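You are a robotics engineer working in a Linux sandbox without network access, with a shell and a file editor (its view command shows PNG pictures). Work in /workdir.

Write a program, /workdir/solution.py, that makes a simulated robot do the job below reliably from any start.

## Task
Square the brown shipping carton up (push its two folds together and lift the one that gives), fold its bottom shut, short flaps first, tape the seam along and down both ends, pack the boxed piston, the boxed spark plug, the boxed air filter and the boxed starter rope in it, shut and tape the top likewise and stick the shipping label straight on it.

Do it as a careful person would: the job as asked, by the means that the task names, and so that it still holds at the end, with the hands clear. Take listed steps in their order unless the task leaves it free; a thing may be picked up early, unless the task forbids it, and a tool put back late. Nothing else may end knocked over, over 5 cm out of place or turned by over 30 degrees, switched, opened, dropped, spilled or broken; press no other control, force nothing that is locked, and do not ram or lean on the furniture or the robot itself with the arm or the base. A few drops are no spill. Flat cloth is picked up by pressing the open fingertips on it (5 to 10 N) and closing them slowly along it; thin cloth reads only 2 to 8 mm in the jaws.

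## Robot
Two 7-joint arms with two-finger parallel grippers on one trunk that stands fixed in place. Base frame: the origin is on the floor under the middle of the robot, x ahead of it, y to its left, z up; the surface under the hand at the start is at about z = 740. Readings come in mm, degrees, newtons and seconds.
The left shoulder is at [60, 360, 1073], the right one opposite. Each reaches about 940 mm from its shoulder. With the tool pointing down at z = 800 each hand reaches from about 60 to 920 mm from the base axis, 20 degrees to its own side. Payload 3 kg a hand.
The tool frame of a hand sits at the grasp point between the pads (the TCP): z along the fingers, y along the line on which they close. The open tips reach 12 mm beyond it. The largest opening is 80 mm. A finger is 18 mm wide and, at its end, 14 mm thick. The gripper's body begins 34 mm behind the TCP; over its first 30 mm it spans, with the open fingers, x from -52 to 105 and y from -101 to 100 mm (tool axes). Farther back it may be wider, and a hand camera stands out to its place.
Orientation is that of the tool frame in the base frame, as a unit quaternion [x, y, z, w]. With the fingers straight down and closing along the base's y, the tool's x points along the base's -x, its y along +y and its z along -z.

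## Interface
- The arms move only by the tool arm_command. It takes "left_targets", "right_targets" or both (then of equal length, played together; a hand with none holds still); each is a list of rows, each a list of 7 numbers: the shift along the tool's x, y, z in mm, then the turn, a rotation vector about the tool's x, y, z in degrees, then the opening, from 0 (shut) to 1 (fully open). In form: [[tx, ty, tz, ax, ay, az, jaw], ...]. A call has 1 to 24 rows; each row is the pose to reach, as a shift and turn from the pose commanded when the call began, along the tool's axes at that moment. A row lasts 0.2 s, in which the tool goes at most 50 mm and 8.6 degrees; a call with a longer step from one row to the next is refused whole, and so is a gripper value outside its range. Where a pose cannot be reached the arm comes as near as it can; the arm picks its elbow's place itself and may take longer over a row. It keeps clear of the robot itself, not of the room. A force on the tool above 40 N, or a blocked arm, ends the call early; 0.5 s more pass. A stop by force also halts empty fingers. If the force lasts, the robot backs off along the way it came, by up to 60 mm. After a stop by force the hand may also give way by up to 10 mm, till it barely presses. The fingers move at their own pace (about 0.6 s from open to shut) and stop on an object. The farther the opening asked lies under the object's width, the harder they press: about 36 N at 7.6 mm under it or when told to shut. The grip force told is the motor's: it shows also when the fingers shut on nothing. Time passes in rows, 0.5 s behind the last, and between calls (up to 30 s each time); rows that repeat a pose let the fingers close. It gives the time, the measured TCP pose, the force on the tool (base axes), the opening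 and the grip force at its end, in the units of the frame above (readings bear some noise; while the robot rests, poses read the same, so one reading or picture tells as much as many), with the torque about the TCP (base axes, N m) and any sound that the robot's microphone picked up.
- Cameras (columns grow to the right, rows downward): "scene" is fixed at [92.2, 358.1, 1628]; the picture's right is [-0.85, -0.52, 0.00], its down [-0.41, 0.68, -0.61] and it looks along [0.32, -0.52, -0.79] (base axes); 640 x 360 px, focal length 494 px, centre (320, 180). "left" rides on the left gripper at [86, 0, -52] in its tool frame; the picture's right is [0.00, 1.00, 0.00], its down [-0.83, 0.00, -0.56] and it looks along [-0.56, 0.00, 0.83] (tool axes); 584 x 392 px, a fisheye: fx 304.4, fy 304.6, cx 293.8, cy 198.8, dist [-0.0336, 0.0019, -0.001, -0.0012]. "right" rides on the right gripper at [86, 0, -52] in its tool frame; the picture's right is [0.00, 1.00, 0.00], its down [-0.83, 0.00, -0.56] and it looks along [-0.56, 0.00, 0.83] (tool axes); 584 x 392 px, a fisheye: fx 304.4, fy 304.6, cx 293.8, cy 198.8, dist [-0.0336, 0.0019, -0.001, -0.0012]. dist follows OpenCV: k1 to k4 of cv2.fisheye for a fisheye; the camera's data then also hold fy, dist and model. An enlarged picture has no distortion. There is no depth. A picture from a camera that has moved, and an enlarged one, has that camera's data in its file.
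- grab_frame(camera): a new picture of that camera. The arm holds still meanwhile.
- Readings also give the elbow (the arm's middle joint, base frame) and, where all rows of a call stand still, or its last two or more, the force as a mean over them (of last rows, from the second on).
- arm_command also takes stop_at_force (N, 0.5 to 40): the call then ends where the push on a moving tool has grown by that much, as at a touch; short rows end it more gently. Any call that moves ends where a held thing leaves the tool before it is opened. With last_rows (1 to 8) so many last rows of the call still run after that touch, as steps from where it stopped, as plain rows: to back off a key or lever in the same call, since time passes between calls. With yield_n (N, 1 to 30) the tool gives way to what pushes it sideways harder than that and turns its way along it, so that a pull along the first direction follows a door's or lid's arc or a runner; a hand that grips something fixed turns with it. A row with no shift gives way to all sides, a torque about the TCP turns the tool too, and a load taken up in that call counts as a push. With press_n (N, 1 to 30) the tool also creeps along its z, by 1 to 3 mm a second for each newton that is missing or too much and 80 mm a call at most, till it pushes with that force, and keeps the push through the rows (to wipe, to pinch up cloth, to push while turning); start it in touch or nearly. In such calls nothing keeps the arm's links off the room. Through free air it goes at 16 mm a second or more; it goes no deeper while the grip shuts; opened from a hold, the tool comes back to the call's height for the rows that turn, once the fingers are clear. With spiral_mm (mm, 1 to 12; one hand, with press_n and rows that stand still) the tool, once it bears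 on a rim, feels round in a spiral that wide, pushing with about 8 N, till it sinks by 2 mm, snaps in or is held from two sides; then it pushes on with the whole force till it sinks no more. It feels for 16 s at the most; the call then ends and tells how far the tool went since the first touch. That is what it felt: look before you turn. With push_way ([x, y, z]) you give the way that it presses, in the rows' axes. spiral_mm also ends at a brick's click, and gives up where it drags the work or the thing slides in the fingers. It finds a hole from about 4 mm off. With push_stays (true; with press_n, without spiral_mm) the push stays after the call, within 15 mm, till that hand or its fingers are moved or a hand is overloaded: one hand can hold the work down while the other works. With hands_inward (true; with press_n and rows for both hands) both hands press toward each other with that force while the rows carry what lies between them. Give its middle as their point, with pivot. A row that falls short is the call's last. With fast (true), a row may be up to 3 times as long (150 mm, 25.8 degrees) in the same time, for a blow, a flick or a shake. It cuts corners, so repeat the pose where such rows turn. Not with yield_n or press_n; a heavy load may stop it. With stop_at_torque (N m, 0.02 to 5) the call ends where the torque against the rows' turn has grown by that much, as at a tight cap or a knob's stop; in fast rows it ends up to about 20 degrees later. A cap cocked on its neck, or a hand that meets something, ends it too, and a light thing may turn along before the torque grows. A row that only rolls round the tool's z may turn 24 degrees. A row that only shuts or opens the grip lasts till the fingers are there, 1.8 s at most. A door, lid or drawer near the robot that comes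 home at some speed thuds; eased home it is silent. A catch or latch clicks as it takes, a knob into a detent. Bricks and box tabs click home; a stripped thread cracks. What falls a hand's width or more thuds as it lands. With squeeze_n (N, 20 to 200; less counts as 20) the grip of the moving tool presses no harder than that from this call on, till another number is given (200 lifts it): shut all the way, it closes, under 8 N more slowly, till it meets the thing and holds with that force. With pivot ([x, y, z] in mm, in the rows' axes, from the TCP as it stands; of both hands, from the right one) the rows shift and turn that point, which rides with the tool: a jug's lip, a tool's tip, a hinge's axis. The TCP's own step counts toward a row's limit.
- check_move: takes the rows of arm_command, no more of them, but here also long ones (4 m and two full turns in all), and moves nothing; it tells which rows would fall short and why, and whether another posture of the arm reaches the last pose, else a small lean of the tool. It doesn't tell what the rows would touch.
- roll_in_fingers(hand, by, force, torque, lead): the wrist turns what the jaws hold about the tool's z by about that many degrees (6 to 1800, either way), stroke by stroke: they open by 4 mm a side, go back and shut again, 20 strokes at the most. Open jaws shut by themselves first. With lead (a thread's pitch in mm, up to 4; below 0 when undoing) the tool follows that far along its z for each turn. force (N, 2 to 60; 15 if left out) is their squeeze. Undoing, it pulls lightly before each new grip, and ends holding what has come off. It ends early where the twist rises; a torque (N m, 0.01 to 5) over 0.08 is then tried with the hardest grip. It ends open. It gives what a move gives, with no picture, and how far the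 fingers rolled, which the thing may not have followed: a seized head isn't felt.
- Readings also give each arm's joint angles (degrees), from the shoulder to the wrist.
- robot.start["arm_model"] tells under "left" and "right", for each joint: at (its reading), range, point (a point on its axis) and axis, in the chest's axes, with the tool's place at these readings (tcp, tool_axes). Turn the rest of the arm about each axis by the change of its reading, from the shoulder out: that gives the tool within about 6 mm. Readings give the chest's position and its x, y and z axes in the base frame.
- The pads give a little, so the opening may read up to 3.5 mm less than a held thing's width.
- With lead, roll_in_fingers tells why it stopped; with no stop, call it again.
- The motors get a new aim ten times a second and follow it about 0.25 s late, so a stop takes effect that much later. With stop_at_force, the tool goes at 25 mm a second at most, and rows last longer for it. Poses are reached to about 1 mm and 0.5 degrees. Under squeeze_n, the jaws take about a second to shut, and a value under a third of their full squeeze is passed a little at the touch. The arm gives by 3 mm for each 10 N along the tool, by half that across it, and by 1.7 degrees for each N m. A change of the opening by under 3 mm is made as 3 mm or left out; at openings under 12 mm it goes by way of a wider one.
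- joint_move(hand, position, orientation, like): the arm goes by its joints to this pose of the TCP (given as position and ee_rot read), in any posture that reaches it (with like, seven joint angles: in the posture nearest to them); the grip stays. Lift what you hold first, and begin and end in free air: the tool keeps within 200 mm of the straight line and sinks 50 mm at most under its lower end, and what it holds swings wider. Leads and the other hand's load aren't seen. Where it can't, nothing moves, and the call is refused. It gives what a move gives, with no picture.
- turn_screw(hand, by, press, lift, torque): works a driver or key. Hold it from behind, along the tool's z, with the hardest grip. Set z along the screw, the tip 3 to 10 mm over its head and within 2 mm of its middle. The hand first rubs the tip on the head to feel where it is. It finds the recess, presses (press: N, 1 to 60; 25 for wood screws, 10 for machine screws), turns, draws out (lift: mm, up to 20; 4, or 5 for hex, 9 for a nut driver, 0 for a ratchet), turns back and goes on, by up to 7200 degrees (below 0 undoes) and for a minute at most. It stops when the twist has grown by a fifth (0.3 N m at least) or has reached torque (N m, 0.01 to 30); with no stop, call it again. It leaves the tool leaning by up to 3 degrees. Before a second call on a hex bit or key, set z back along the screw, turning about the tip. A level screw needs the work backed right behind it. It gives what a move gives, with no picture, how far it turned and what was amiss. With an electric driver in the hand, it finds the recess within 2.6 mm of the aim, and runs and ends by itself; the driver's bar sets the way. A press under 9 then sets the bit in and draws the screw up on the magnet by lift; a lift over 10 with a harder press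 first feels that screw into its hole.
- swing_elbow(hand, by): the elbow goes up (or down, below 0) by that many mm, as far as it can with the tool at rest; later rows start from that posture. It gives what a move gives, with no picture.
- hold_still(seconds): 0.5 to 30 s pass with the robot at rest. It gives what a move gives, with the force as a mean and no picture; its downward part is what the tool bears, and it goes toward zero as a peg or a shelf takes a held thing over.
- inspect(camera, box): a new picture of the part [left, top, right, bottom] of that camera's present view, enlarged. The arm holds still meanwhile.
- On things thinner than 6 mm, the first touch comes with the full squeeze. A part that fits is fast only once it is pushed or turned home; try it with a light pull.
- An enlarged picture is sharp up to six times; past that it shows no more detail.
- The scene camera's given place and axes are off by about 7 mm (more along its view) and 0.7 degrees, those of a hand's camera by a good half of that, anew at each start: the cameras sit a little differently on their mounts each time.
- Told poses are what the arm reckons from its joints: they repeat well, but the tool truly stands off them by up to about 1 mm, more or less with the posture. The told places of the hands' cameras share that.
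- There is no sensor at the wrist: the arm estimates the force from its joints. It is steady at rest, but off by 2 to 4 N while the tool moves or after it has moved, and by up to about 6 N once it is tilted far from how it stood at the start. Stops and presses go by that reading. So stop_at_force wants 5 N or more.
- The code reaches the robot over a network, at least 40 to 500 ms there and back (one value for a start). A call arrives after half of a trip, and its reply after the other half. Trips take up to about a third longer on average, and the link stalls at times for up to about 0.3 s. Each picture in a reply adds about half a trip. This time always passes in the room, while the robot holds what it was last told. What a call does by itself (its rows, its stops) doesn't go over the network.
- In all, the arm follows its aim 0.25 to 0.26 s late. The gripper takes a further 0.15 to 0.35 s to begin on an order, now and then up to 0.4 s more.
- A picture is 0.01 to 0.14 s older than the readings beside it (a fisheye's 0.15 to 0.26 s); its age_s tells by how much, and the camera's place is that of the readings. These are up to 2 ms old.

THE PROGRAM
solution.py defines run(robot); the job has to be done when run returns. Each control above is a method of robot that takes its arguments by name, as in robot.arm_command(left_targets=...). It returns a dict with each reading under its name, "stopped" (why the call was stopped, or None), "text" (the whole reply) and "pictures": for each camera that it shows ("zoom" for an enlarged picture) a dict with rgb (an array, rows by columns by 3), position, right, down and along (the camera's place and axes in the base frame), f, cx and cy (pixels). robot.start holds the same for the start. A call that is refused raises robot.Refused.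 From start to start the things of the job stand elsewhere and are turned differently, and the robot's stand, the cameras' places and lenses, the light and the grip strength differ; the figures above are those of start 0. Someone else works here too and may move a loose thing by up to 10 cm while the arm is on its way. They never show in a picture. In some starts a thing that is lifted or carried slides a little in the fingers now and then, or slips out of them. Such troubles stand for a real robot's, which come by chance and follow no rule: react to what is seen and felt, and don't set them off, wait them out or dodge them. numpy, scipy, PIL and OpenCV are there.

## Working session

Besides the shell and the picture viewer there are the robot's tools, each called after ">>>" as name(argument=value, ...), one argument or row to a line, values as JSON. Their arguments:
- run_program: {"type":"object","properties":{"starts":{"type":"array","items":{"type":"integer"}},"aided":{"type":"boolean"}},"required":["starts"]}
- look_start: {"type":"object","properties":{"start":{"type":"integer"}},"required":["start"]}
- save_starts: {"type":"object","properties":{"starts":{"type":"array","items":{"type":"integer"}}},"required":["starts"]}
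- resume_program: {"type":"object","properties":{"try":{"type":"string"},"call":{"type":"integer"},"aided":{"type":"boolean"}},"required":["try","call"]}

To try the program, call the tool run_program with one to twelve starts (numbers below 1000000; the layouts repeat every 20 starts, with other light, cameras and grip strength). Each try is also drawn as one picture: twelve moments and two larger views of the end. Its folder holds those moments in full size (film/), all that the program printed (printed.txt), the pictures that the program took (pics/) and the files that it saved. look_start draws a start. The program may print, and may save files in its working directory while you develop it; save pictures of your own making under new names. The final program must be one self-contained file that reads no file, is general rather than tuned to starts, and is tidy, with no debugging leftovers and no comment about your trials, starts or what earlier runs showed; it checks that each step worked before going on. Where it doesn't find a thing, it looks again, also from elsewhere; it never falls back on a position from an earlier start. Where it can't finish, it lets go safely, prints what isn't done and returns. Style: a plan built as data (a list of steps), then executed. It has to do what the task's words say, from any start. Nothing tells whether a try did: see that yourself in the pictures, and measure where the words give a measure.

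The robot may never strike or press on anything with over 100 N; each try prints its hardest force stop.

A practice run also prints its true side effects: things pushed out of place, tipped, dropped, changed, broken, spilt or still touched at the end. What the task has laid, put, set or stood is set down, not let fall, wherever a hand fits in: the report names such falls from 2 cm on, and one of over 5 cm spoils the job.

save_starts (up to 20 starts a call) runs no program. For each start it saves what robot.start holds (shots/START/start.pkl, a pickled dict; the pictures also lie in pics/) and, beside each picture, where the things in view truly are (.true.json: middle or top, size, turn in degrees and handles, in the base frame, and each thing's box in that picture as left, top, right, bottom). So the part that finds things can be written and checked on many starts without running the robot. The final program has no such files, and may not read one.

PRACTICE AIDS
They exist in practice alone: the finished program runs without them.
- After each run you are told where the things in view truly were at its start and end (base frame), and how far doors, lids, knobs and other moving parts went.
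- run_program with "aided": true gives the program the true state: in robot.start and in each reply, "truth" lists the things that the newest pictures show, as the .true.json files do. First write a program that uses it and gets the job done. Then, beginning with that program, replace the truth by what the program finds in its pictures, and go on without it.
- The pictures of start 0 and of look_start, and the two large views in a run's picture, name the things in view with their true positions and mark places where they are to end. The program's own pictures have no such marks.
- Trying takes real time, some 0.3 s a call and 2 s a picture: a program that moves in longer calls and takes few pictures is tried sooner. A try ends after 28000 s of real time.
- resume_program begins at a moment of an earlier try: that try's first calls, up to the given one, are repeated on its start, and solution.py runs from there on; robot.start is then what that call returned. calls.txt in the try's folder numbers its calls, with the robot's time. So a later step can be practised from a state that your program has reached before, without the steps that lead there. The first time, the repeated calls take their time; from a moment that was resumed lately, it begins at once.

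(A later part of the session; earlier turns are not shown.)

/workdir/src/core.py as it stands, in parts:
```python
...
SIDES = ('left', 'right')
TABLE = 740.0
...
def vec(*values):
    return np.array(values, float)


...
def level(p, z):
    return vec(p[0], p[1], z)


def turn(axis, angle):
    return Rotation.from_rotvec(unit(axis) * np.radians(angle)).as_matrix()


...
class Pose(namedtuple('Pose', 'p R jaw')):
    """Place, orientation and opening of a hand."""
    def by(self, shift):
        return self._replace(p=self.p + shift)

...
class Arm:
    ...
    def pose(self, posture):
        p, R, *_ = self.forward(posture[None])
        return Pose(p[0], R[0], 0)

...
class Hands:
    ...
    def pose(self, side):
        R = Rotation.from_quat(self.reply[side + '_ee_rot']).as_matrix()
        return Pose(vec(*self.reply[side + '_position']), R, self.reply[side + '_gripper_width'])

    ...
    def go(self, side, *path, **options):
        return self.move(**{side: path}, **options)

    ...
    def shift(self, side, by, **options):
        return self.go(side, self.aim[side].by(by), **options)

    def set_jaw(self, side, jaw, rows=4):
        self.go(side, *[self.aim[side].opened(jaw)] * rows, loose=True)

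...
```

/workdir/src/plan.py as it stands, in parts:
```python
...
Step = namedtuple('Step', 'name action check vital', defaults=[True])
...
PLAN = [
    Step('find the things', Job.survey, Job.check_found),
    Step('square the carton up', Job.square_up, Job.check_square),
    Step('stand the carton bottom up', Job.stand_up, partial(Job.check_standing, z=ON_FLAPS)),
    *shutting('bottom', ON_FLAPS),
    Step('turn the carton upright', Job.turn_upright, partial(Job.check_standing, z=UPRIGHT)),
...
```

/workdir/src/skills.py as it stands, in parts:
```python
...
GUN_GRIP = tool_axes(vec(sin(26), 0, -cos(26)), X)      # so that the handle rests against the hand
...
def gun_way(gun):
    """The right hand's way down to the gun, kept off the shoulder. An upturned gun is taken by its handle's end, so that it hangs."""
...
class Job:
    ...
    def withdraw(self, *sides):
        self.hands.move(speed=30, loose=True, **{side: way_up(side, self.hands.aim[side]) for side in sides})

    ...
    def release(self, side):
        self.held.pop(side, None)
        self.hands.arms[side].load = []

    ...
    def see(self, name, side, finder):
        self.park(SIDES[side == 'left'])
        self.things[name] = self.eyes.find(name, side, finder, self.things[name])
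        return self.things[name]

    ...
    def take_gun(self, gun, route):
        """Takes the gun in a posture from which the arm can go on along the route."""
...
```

>>> resume_program(
  try="076_start500",
  call=138,
  aided=true,
)

```text
start 500: the program ran to its end; ended at 448 s after 68 calls; force stops 0; side effects: none; picture: runs/086_start500/film.png
truly, at the start (base frame, mm): brown shipping carton middle [420.0, -133.0, 742.0], turned -89.0 degrees; boxed piston middle [419.0, 200.0, 768.0], turned -29.0 degrees; brown shipping carton inside top [375.0, -134.0, 828.0], turned -89.0 degrees; boxed spark plug middle [393.0, 297.0, 753.0], turned 90.0 degrees; boxed air filter middle [530.0, 92.0, 757.0], turned 147.0 degrees; boxed starter rope middle [361.0, 101.0, 755.0], turned -157.0 degrees; shipping label middle [646.0, 185.0, 815.0], turned -99.0 degrees; brown shipping carton left top flap middle [509.0, -95.0, 749.0], turned to 0.0 degrees (shut 90.0, open 0.0); brown shipping carton front top flap middle [514.0, -130.0, 742.0], turned to 0.0 degrees (shut 90.0, open 0.0); label feeder middle [672.0, 180.0, 777.0], turned -99.0 degrees; brown shipping carton left wall middle [419.0, -98.0, 749.0], turned to 2.0 degrees (shut 90.0, open 0.0); brown shipping carton back top flap middle [518.0, -300.0, 752.0], turned to 0.0 degrees (shut 90.0, open 0.0); brown shipping carton back wall middle [424.0, -302.0, 752.0], turned to 178.0 degrees (shut 90.0, open 0.0); brown shipping carton right top flap middle [515.0, -336.0, 745.0], turned to -0.0 degrees (shut 90.0, open 0.0); brown shipping carton left bottom flap middle [329.0, -100.0, 749.0], turned to 0.0 degrees (shut 90.0, open 0.0); brown shipping carton front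 bottom flap middle [326.0, -135.0, 742.0], turned to 0.0 degrees (shut 90.0, open 0.0)
truly, at the end (base frame, mm): brown shipping carton middle [378.0, -167.0, 876.0], turned -109.0 degrees; boxed piston middle [419.0, 200.0, 768.0], turned -29.0 degrees; boxed spark plug middle [393.0, 297.0, 753.0], turned 90.0 degrees; boxed air filter middle [530.0, 92.0, 757.0], turned 147.0 degrees; boxed starter rope middle [361.0, 101.0, 755.0], turned -157.0 degrees; shipping label middle [646.0, 185.0, 815.0], turned -99.0 degrees; brown shipping carton right bottom flap middle [435.0, -271.0, 925.0], turned to 87.6 degrees (shut 90.0, open 0.0); brown shipping carton right wall middle [420.0, -312.0, 876.0], turned to 89.1 degrees (shut 90.0, open 0.0); brown shipping carton back bottom flap middle [513.0, -216.0, 958.0], turned to 43.9 degrees (shut 90.0, open 0.0); red tape gun middle [492.0, -506.0, 769.0], turned 1.0 degrees; brown shipping carton front bottom flap middle [404.0, -176.0, 961.0], turned to 39.1 degrees (shut 90.0, open 0.0); brown shipping carton back wall middle [541.0, -226.0, 876.0], turned to 90.9 degrees (shut 90.0, open 0.0); brown shipping carton right top flap middle [420.0, -312.0, 787.0], turned to -0.0 degrees (shut 90.0, open 0.0); label feeder middle [672.0, 180.0, 777.0], turned -99.0 degrees
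truly, parts that move: brown shipping carton left top flap turns from 90 (shut) to 0 (open) degrees: 0 at the start, 0 to 0 on the way, 0 at the end; brown shipping carton front top flap turns from 90 (shut) to 0 (open) degrees: 0 at the start, 0 to 1.6 on the way, 1.6 at the end; brown shipping carton left wall turns from 90 (shut) to 0 (open) degrees: 2 at the start, 2 to 89.1 on the way, 89.1 at the end; brown shipping carton back top flap turns from 90 (shut) to 0 (open) degrees: 0 at the start, 0 to 1 on the way, 1 at the end; brown shipping carton back wall turns from 90 (shut) to 0 (open) degrees: 178 at the start, 90.9 to 178 on the way, 90.9 at the end; brown shipping carton right top flap turns from 90 (shut) to 0 (open) degrees: -0 at the start, -0 to -0 on the way, -0 at the end; brown shipping carton left bottom flap turns from 90 (shut) to 0 (open) degrees: 0 at the start, 0 to 87.3 on the way, 87.3 at the end; brown shipping carton front bottom flap turns from 90 (shut) to 0 (open) degrees: 0 at the start, 0 to 39.1 on the way, 39.1 at the end
Trying to have the tape gun back in its place: stopped in row 8 (right hand): the held thing left the tool; the commanded pose is now the measured one.
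Trying to have the tape gun back in its place: the tape gun is not in its place.
done
```

```bash
cd /workdir; grep -v '^  \. \|jm' runs/086*/log.txt | cut -c1-170
```

```text
== 7 stand the gun [0s] #0 real 0
   v01 gun .74,1.00/.74,1.00/.38,1.00 [ 454.4 -524.4] 1.1 err [-3.1 -0.2] -0.9 1s
   v02 gun .47,1.00/.47,1.00/.39,1.00 [ 457.  -527.9] 0.4 err [-0.6 -3.7] -1.6 1s
   MOVED red tape gun [ 494. -506.  769.] [504.0, -510.0, 1269.0] 1.0 1
   gun in hand (array([39. , 17.8,  0. ]), 1.0, 1) False
   MOVED red tape gun [ 504. -510. 1269.] [492.0, -546.0, 769.0] 13.0 0
== 8 have the tape gun back in its place [344s] #21 real 37
   v03 gun .62,1.00/.75,1.00/.39,1.00 [ 456.1 -570.5] 11.8 err [-3.5  0.3] -1.2 1s
   v03 gun .62,1.00/.75,1.00/.39,1.00 [ 456.1 -570.5] 11.8 err [-3.5  0.3] -1.2 1s
   v04 gun .47,1.00/.47,1.00/.39,1.00 [ 459.9 -574.1] 11.0 err [ 0.3 -3.2] -2.0 1s
   MOVED red tape gun [ 492. -546.  769.] [490.0, -546.0, 1271.0] 12.0 1
   gun in hand (array([38.5, 17.5,  0.9]), 12.0, 1) False
   > #39 heard: thud, thud
   STOP #39 stopped in row 8 (right hand): the held thing left the tool; the commanded pose is now the measured one
   @ ['return_gun', 'put_back', 'go', 'move', 'move']
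PRINT Trying to have the tape gun back in its place: stopped in row 8 (right hand): the held thing left the tool; the commanded pose is now the measured one.
   @ ['check_gun_back', 'require']
PRINT Trying to have the tape gun back in its place: the tape gun is not in its place.
   MOVED red tape gun [ 490. -546. 1271.] [472.0, -656.0, 769.0] 59.0 0
   v05 gun .06,1.00/.71,1.00/.42,1.00 [ 464.8 -694.8] 58.0 err [-2.6  1.7] -1.0 1s
   v05 gun .06,1.00/.71,1.00/.42,1.00 [ 464.9 -694.9] 58.1 err [-2.5  1.6] -0.9 0s
   v06 gun .49,1.00/.49,1.00/.39,1.00 [ 469.4 -696.3] 57.7 err [2.  0.2] -1.3 1s
   MOVED red tape gun [ 472. -656.  769.] [470.0, -655.0, 1269.0] 58.0 1
   gun in hand (array([37.6, 17. , -0.5]), 58.0, 1) False
   REFUSED joint_move it found no way there; nothing moved
== end [448s] real 115
```

```bash
cd /workdir; cat > tmp/x3.py <<'E'
def stand(self):
    self.hands.aim = {side: self.hands.pose(side) for side in SIDES}
    self.lost['tape gun'] = self.things['tape gun']; self.things['tape gun'] = self.things['tape gun']._replace(c=vec(416, -585, 769))
PLAN[7] = Step('stand the gun', stand, lambda job: None)
E
src/mk 076_start500 7 -l 8 -x tmp/x3.py
```

```text
resume 076_start500 138
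ok 1832 lines
```

>>> resume_program(
  try="084_start500",
  call=297,
  aided=true,
)

```text
start 500: the program ran to its end; ended at 678 s after 21 calls; force stops 0; side effects: none; picture: runs/087_start500/film.png
truly, at the start (base frame, mm): brown shipping carton middle [420.0, -133.0, 742.0], turned -89.0 degrees; boxed piston middle [419.0, 200.0, 768.0], turned -29.0 degrees; brown shipping carton inside top [375.0, -134.0, 828.0], turned -89.0 degrees; boxed spark plug middle [393.0, 297.0, 753.0], turned 90.0 degrees; boxed air filter middle [530.0, 92.0, 757.0], turned 147.0 degrees; boxed starter rope middle [361.0, 101.0, 755.0], turned -157.0 degrees; shipping label middle [646.0, 185.0, 815.0], turned -99.0 degrees; brown shipping carton left top flap middle [509.0, -95.0, 749.0], turned to 0.0 degrees (shut 90.0, open 0.0); brown shipping carton front top flap middle [514.0, -130.0, 742.0], turned to 0.0 degrees (shut 90.0, open 0.0); label feeder middle [672.0, 180.0, 777.0], turned -99.0 degrees; brown shipping carton left wall middle [419.0, -98.0, 749.0], turned to 2.0 degrees (shut 90.0, open 0.0); brown shipping carton back top flap middle [518.0, -300.0, 752.0], turned to 0.0 degrees (shut 90.0, open 0.0); brown shipping carton back wall middle [424.0, -302.0, 752.0], turned to 178.0 degrees (shut 90.0, open 0.0); brown shipping carton right top flap middle [515.0, -336.0, 745.0], turned to -0.0 degrees (shut 90.0, open 0.0); brown shipping carton left bottom flap middle [329.0, -100.0, 749.0], turned to 0.0 degrees (shut 90.0, open 0.0); brown shipping carton front bottom flap middle [326.0, -135.0, 742.0], turned to 0.0 degrees (shut 90.0, open 0.0)
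truly, at the end (base frame, mm): brown shipping carton middle [374.0, -101.0, 876.0], turned -111.0 degrees; boxed piston middle [419.0, 200.0, 768.0], turned -29.0 degrees; brown shipping carton inside top [455.0, -132.0, 921.0], turned -111.0 degrees; boxed spark plug middle [393.0, 297.0, 753.0], turned 90.0 degrees; boxed air filter middle [530.0, 92.0, 757.0], turned 147.0 degrees; boxed starter rope middle [361.0, 101.0, 755.0], turned -157.0 degrees; shipping label middle [646.0, 185.0, 815.0], turned -99.0 degrees; red tape gun middle [492.0, -506.0, 769.0], turned 1.0 degrees; brown shipping carton right wall middle [410.0, -249.0, 876.0], turned to 87.8 degrees (shut 90.0, open 0.0); brown shipping carton right bottom flap middle [427.0, -209.0, 924.0], turned to 88.8 degrees (shut 90.0, open 0.0); brown shipping carton back bottom flap middle [503.0, -157.0, 955.0], turned to 48.9 degrees (shut 90.0, open 0.0); brown shipping carton left wall middle [497.0, -21.0, 876.0], turned to 87.8 degrees (shut 90.0, open 0.0); brown shipping carton left bottom flap middle [480.0, -61.0, 924.0], turned to 88.9 degrees (shut 90.0, open 0.0); brown shipping carton back wall middle [534.0, -169.0, 876.0], turned to 92.2 degrees (shut 90.0, open 0.0); label feeder middle [672.0, 180.0, 777.0], turned -99.0 degrees; brown shipping carton right top flap middle [410.0, -249.0, 787.0], turned to -0.0 degrees (shut 90.0, open 0.0)
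truly, parts that move: brown shipping carton left top flap turns from 90 (shut) to 0 (open) degrees: 0 at the start, 0 to 0 on the way, 0 at the end; brown shipping carton front top flap turns from 90 (shut) to 0 (open) degrees: 0 at the start, -1.7 to 3.1 on the way, 1.7 at the end; brown shipping carton left wall turns from 90 (shut) to 0 (open) degrees: 2 at the start, 2 to 89.1 on the way, 87.8 at the end; brown shipping carton back top flap turns from 90 (shut) to 0 (open) degrees: 0 at the start, 0 to 7 on the way, 0.3 at the end; brown shipping carton back wall turns from 90 (shut) to 0 (open) degrees: 178 at the start, 90.9 to 178 on the way, 92.2 at the end; brown shipping carton right top flap turns from 90 (shut) to 0 (open) degrees: -0 at the start, -0 to -0 on the way, -0 at the end; brown shipping carton left bottom flap turns from 90 (shut) to 0 (open) degrees: 0 at the start, 0 to 90 on the way, 88.9 at the end; brown shipping carton front bottom flap turns from 90 (shut) to 0 (open) degrees: 0 at the start, 0 to 90.3 on the way, 53.4 at the end
done
```

```bash
cd /workdir; grep -v 'jm\|ready\|grasp\|put_back' runs/087*/log.txt | sed 's/ | q[lr] .*//' | cut -c1-170; (dev/mall > tmp/mall.txt 2>&1 &)
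```

```text
== 7 stand the gun [0s] #0 real 0
== 8 have the tape gun back in its place [0s] #0 real 0
   v01 gun .09,1.00/.68,1.00/.34,1.00 [ 317.7 -645.6] 13.9 err [-1.8  1.4] -1.1 1s
   v01 gun .09,1.00/.68,1.00/.34,1.00 [ 317.7 -645.6] 13.9 err [-1.8  1.4] -1.1 0s
   v02 gun .64,1.00/.64,1.00/.42,1.00 [ 321.7 -649.5] 13.4 err [ 2.2 -2.6] -1.6 1s
   MOVED red tape gun [ 351. -621.  769.] [388.0, -661.0, 1270.0] 14.0 0
   gun in hand (array([38.2, 17. ,  0.2]), 14.0, 0) False
== end [678s] real 43
```

```bash
cd /workdir; cat > tmp/x3.py <<'E'
def stand(self):
    hands = self.hands
    for k in range(3):
        gun = self.see('tape gun', 'right', find_gun)
        if gun.lean: return
        way = gun_way(gun); self.take_gun(gun, way); self.lost.setdefault('tape gun', gun)
        c = vec(470, -600, TABLE + 106); R = turn(Y, 15) @ turn(X, 84 + 4 * k) @ GUN_GRIP
        hands.go('right', Pose(c + 200 * Z, R, 0), speed=25); hands.go('right', Pose(c + 25 * Z, R, 0), speed=10)
        hands.go('right', Pose(c, R, 0), touch=5)
        hands.set_jaw('right', 80); self.release('right'); hands.go('right', hands.aim['right'].by(-70 * Y + 5 * Z), speed=25, loose=True); hands.shift('right', 150 * Z); self.withdraw('right')
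        self.things['tape gun'] = gun._replace(c=level(c, 769))
PLAN[7] = Step('stand the gun', stand, lambda job: None)
E
src/mk 076_start500 7 -l 8 -x tmp/x3.py
```

```text
resume 076_start500 138
ok 1840 lines
```

>>> resume_program(
  try="076_start500",
  call=138,
  aided=true,
)

```text
start 500: the program ran to its end; ended at 494 s after 83 calls; force stops 0; side effects: none; picture: runs/088_start500/film.png
truly, at the start (base frame, mm): brown shipping carton middle [420.0, -133.0, 742.0], turned -89.0 degrees; boxed piston middle [419.0, 200.0, 768.0], turned -29.0 degrees; brown shipping carton inside top [375.0, -134.0, 828.0], turned -89.0 degrees; boxed spark plug middle [393.0, 297.0, 753.0], turned 90.0 degrees; boxed air filter middle [530.0, 92.0, 757.0], turned 147.0 degrees; boxed starter rope middle [361.0, 101.0, 755.0], turned -157.0 degrees; shipping label middle [646.0, 185.0, 815.0], turned -99.0 degrees; brown shipping carton left top flap middle [509.0, -95.0, 749.0], turned to 0.0 degrees (shut 90.0, open 0.0); brown shipping carton front top flap middle [514.0, -130.0, 742.0], turned to 0.0 degrees (shut 90.0, open 0.0); label feeder middle [672.0, 180.0, 777.0], turned -99.0 degrees; brown shipping carton left wall middle [419.0, -98.0, 749.0], turned to 2.0 degrees (shut 90.0, open 0.0); brown shipping carton back top flap middle [518.0, -300.0, 752.0], turned to 0.0 degrees (shut 90.0, open 0.0); brown shipping carton back wall middle [424.0, -302.0, 752.0], turned to 178.0 degrees (shut 90.0, open 0.0); brown shipping carton right top flap middle [515.0, -336.0, 745.0], turned to -0.0 degrees (shut 90.0, open 0.0); brown shipping carton left bottom flap middle [329.0, -100.0, 749.0], turned to 0.0 degrees (shut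 90.0, open 0.0); brown shipping carton front bottom flap middle [326.0, -135.0, 742.0], turned to 0.0 degrees (shut 90.0, open 0.0)
truly, at the end (base frame, mm): brown shipping carton middle [378.0, -167.0, 876.0], turned -109.0 degrees; boxed piston middle [419.0, 200.0, 768.0], turned -29.0 degrees; brown shipping carton inside top [460.0, -196.0, 921.0], turned -109.0 degrees; boxed spark plug middle [393.0, 297.0, 753.0], turned 90.0 degrees; boxed air filter middle [530.0, 92.0, 757.0], turned 147.0 degrees; boxed starter rope middle [361.0, 101.0, 755.0], turned -157.0 degrees; shipping label middle [646.0, 185.0, 815.0], turned -99.0 degrees; brown shipping carton right bottom flap middle [435.0, -271.0, 925.0], turned to 87.6 degrees (shut 90.0, open 0.0); brown shipping carton right wall middle [420.0, -312.0, 876.0], turned to 89.1 degrees (shut 90.0, open 0.0); brown shipping carton back bottom flap middle [513.0, -216.0, 958.0], turned to 43.9 degrees (shut 90.0, open 0.0); brown shipping carton front bottom flap middle [404.0, -176.0, 961.0], turned to 39.1 degrees (shut 90.0, open 0.0); red tape gun middle [315.0, -629.0, 767.0], turned -14.0 degrees; brown shipping carton right top flap middle [420.0, -312.0, 787.0], turned to -0.0 degrees (shut 90.0, open 0.0); brown shipping carton back wall middle [541.0, -226.0, 876.0], turned to 90.9 degrees (shut 90.0, open 0.0); label feeder middle [672.0, 180.0, 777.0], turned -99.0 degrees
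truly, parts that move: brown shipping carton left top flap turns from 90 (shut) to 0 (open) degrees: 0 at the start, 0 to 0 on the way, 0 at the end; brown shipping carton front top flap turns from 90 (shut) to 0 (open) degrees: 0 at the start, 0 to 1.6 on the way, 1.6 at the end; brown shipping carton left wall turns from 90 (shut) to 0 (open) degrees: 2 at the start, 2 to 89.1 on the way, 89.1 at the end; brown shipping carton back top flap turns from 90 (shut) to 0 (open) degrees: 0 at the start, 0 to 1 on the way, 1 at the end; brown shipping carton back wall turns from 90 (shut) to 0 (open) degrees: 178 at the start, 90.9 to 178 on the way, 90.9 at the end; brown shipping carton right top flap turns from 90 (shut) to 0 (open) degrees: -0 at the start, -0 to -0 on the way, -0 at the end; brown shipping carton left bottom flap turns from 90 (shut) to 0 (open) degrees: 0 at the start, 0 to 87.3 on the way, 87.3 at the end; brown shipping carton front bottom flap turns from 90 (shut) to 0 (open) degrees: 0 at the start, 0 to 39.1 on the way, 39.1 at the end
Trying to have the tape gun back in its place: out of reach.
Trying to have the tape gun back in its place: the tape gun is not in its place.
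Trying to have the tape gun back in its place: out of reach.
Trying to have the tape gun back in its place: the tape gun is not in its place.
Trying to have the tape gun back in its place: out of reach.
Trying to have the tape gun back in its place: the tape gun is not in its place.
Trying to have the tape gun back in its place: out of reach.
Trying to have the tape gun back in its place: the tape gun is not in its place.
GAVE UP have the tape gun back in its place
done
```

```bash
cd /workdir; grep -v 'jm\|ready\|grasp\|put_back' runs/088*/log.txt | sed 's/ | q[lr] .*//' | cut -c1-170; cat tmp/mall.txt | cut -c1-200
```

```text
== 7 stand the gun [0s] #0 real 0
   v01 gun .74,1.00/.74,1.00/.38,1.00 [ 454.2 -524.2] 1.2 err [-3.3 -0. ] -0.8 0s
   v02 gun .47,1.00/.47,1.00/.41,1.00 [ 457.2 -528. ] 0.7 err [-0.3 -3.8] -1.3 1s
   MOVED red tape gun [ 494. -506.  769.] [505.0, -511.0, 1269.0] 1.0 1
   gun in hand (array([39.8, 17.6, -0.5]), 1.0, 1) False
  . #15 stand+7 | r z1045 d[-0.2 -0.4 -1.1] F[-5.  -2.3 -3.9] w22.1 g22 T[-42.   8.  13.]
  . #16 stand+7 | r z870 d[ 0.  -0.4 -0.6] F[-3.8 -3.1 -2.5] w21.8 g22 T[-52.   8.  17.]
  . #17 stand+8 | r z845 d[-0.1 -0.6 -1. ] F[-4.8 -4.  -1.3] w21.8 g21 T[-70.  17.  27.]
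  . #18 stand+9 | r z845 d[-0.3 -0.3 -1. ] F[-3.2 -2.8 -0.1] w80.1
  . #19 stand+9 | r z850 d[-0.6 -0.1 -0.5] F[-4.8 -2.7 -0.6] w80.1
  . #20 stand+9 | r z1000 d[-0.2 -0.5 -1.3] F[-3.5 -2.7 -3.9] w80.1
   > #21 heard: thud
  . #21 withdraw+1
   MOVED red tape gun [ 505. -511. 1269.] [315.0, -629.0, 767.0] -14.0 174
   v03 gun .06,1.00/.08,1.00/.11,1.00 NONE  0s
   v03 gun .06,1.00/.07,1.00/.27,1.00 NONE  0s
   v04 gun .07,1.00/.27,1.00/.59,1.00 [ 281.  -600.5] -13.6 err [-2.1  3.2] 0.4 0s
   v04 gun .05,1.00/.28,1.00/.60,1.00 [ 281.1 -599.8] -13.5 err [-2.   3.9] 0.5 1s
== 8 have the tape gun back in its place [355s] #27 real 56
   v05 gun .63,1.00/.29,1.00/.63,1.00 [ 278.4 -600.6] -12.4 err [-4.6  3. ] 1.6 0s
   v06 gun .33,1.00/.14,1.00/.11,1.00 NONE  1s
   v06 gun .31,1.00/.15,1.00/.10,1.00 NONE  1s
   v06 gun .40,1.00/.13,1.00/.11,1.00 [ 281.6 -607.1] -13.4 err [-1.5 -3.5] 0.6 0s
   > #36 right hand out of reach, approached as far as the arm can: row 3 (row 3: the arm would meet the robot's body; short by 12.0 mm and 0.0 degrees)
PRINT Trying to have the tape gun back in its place: out of reach.
  . #37 back_off+4 | r z823 d[-0.4 -0.2  0.3] F[-1.8 -0.2 -0.3] w66.1
  . #38 back_off+5 | r z1000 d[ 0.5 -0.4 -0.2] F[-1.4 -1.   0. ] w66.1
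  . #39 withdraw+1
   @ ['check_gun_back', 'require']
PRINT Trying to have the tape gun back in its place: the tape gun is not in its place.
   v07 gun .63,1.00/.28,1.00/.63,1.00 [ 278.9 -601. ] -12.5 err [-4.2  2.6] 1.5 0s
   v08 gun .35,1.00/.15,1.00/.13,1.00 NONE  1s
   v08 gun .29,1.00/.15,1.00/.08,1.00 NONE  1s
   v08 gun .41,1.00/.14,1.00/.10,1.00 [ 281.9 -607.2] -13.4 err [-1.2 -3.6] 0.6 0s
   > #50 right hand out of reach, approached as far as the arm can: row 3 (row 3: the arm would meet the robot's body; short by 12.0 mm and 0.0 degrees)
PRINT Trying to have the tape gun back in its place: out of reach.
  . #51 back_off+4 | r z822 d[0.4 1.2 0.3] F[-1.1 -0.3  1.3] w66.1
  . #52 back_off+5 | r z1000 d[-0.2  1.   0.4] F[-0.6 -0.5 -2.1] w66.1
  . #53 withdraw+1
   @ ['check_gun_back', 'require']
PRINT Trying to have the tape gun back in its place: the tape gun is not in its place.
   v09 gun .63,1.00/.28,1.00/.63,1.00 [ 278.8 -601.2] -12.4 err [-4.3  2.4] 1.6 0s
   v10 gun .35,1.00/.15,1.00/.10,1.00 NONE  1s
   v10 gun .29,1.00/.14,1.00/.10,1.00 NONE  1s
   v10 gun .41,1.00/.13,1.00/.10,1.00 [ 282.  -607.2] -13.2 err [-1.1 -3.6] 0.8 1s
   > #64 right hand out of reach, approached as far as the arm can: row 3 (row 3: the arm would meet the robot's body; short by 11.0 mm and 0.0 degrees)
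PRINT Trying to have the tape gun back in its place: out of reach.
  . #65 back_off+4 | r z823 d[-0.6 -0.   0.2] F[-2.1  0.3 -1.3] w66.1
  . #66 back_off+5 | r z1000 d[-0.5 -0.   0.1] F[-1.6  0.4 -0.2] w66.1
  . #67 withdraw+1
   @ ['check_gun_back', 'require']
PRINT Trying to have the tape gun back in its place: the tape gun is not in its place.
   v11 gun .63,1.00/.29,1.00/.63,1.00 [ 279.1 -601. ] -12.4 err [-4.   2.7] 1.6 0s
   v12 gun .36,1.00/.14,1.00/.11,1.00 NONE  1s
   v12 gun .30,1.00/.15,1.00/.10,1.00 NONE  1s
   v12 gun .40,1.00/.13,1.00/.12,1.00 NONE  1s
   v12 gun .30,1.00/.14,1.00/.09,1.00 NONE  1s
   v12 gun .41,1.00/.15,1.00/.12,1.00 [ 283.4 -606.2] -13.6 err [ 0.3 -2.5] 0.4 1s
   > #78 right hand out of reach, approached as far as the arm can: row 3 (row 3: the arm would meet the robot's body; short by 12.0 mm and 0.0 degrees)
PRINT Trying to have the tape gun back in its place: out of reach.
  . #79 back_off+4 | r z822 d[-0.5  1.6  0.1] F[-1.5  1.4 -0.5] w66.1
  . #80 back_off+5 | r z1000 d[-0.5  1.   0. ] F[-1.9 -0.7 -1.1] w66.1
  . #81 withdraw+1
   @ ['check_gun_back', 'require']
PRINT Trying to have the tape gun back in its place: the tape gun is not in its place.
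PRINT GAVE UP have the tape gun back in its place
== end [494s] real 191
```

```bash
cd /workdir && cat tmp/mall.txt; wc -l src/*.py; cat src/mk; ps aux | grep -c mock
```

```text
  417 src/core.py
  119 src/dbg.py
   45 src/eyes_truth.py
  172 src/find.py
   56 src/plan.py
  757 src/skills.py
  300 src/view.py
 1866 total
#!/usr/bin/env python3
"""src/mk [-f] [try first_step] [-l last_step] [-x extra.py]: builds solution.py (-f: final, without the development part)"""
import sys, os, pickle, base64, glob, py_compile
os.chdir('/workdir'); a = sys.argv[1:]
def opt(flag):
    if flag in a: i = a.index(flag); v = a[i + 1]; del a[i:i + 2]; return v
last, extra = opt('-l'), opt('-x')
s = '\n\n\n'.join(open(f'src/{f}.py').read().strip('\n') for f in ('core', 'view', 'find', 'skills', 'plan')) + '\n'
if '-f' not in a:
    state, first, call = '', 0, 0
    if a:
        d = glob.glob(f'runs/{a[0]}*')[0]; first = int(a[1]); call, st = pickle.load(open(f'{d}/s{first:02d}.pkl', 'rb')); state = base64.b64encode(pickle.dumps(st)).decode()
        print('resume', os.path.basename(d), call)
    s += '\n' + open('dev/model.py').read() + f'\nSTATE, FIRST, LAST, CALL0 = {state!r}, {first}, {int(last) + 1 if last else None}, {call}\n' + open('src/dbg.py').read()
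    if extra: s += '\n' + open(extra).read()
open('solution.py', 'w').write(s); py_compile.compile('solution.py', doraise=True); print('ok', s.count('\n'), 'lines')
3
```

```bash
cd /workdir && cat src/plan.py; cat dev/sum; cat dev/mall
```

```text
# ---------------------------------------------------------------- the plan

Step = namedtuple('Step', 'name action check vital', defaults=[True])
ATTEMPTS = 4


def shutting(end, z):
    flaps = ('first short', 'second short', 'first long', 'second long')
    return [*[Step(f'fold the {flap} {end} flap', partial(Job.fold, z=z, index=index), partial(Job.check_folded, z=z, index=index))
              for index, flap in enumerate(flaps)],
            Step(f'tape the {end}', partial(Job.tape, z=z), partial(Job.check_taped, z=z)),
            Step('have the tape gun back in its place', Job.return_gun, Job.check_gun_back, vital=False)]


PLAN = [
    Step('find the things', Job.survey, Job.check_found),
    Step('square the carton up', Job.square_up, Job.check_square),
    Step('stand the carton bottom up', Job.stand_up, partial(Job.check_standing, z=ON_FLAPS)),
    *shutting('bottom', ON_FLAPS),
    Step('turn the carton upright', Job.turn_upright, partial(Job.check_standing, z=UPRIGHT)),
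    *[Step(f'pack the {name}', partial(Job.pack, name=name), partial(Job.check_packed, name=name)) for name in BOXES],
    *shutting('top', UPRIGHT),
    Step('lay the label on', Job.lay_label, Job.label_on_carton),
    Step('press the label down', Job.press_label, Job.check_label),
    Step('clear the hands', Job.clear_hands, Job.check_clear),
]


def succeeds(job, name, deed):
    try:
        deed(job)
    except (Trouble, job.hands.robot.Refused) as trouble:
        print(f'Trying to {name}: {trouble}.')
        job.let_go()
        return False
    return True


def carry_out(job, step):
    """Tries the step till its check passes."""
    for _ in range(ATTEMPTS):
        succeeds(job, step.name, step.action)
        if job.held:
            break
        if succeeds(job, step.name, step.check):
            return True
    return False


def run(robot):
    job, undone = Job(robot), []
    for step in PLAN:
        if job.held or any(earlier.vital for earlier in undone) or not carry_out(job, step):
            undone.append(step)
    print('Not done: ' + '; '.join(step.name for step in undone) + '.' if undone else 'The carton is packed, taped and labelled.')
#!/bin/bash
# dev/sum NNN : troubles of each start of a run
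for d in /workdir/runs/$1_*; do echo "## $(basename $d) $(grep '^==' $d/log.txt | tail -1) grip $(grep -o ' g[0-9]* T' $d/log.txt | sort | uniq -c | sort -rn | head -1 | awk '{print $2}')"
awk '/^== /{s=$2} /PRINT|STOP|REFUSED|leant|out of reach|thud|Traceback|Error/{ if ($0 !~ /held thing left the tool; the commanded pose is now the measured one$/ || (s!=3&&s!=4&&s!=14&&s!=15)) print s": "$0}' $d/log.txt | sed 's/; the commanded pose.*//; s/  */ /g' | cut -c1-${2:-170} | head -${3:-8}; done
#!/bin/bash
cd /workdir; export OMP_NUM_THREADS=1 OPENBLAS_NUM_THREADS=1
(python3 dev/mock.py 0 1 2 3 4 5 6 7 8 9 > tmp/m1 2>&1 &  python3 dev/mock.py 10 11 12 13 14 15 16 17 18 19 > tmp/m2 2>&1; wait); cat tmp/m1 tmp/m2 | cut -c1-${1:-260}
```

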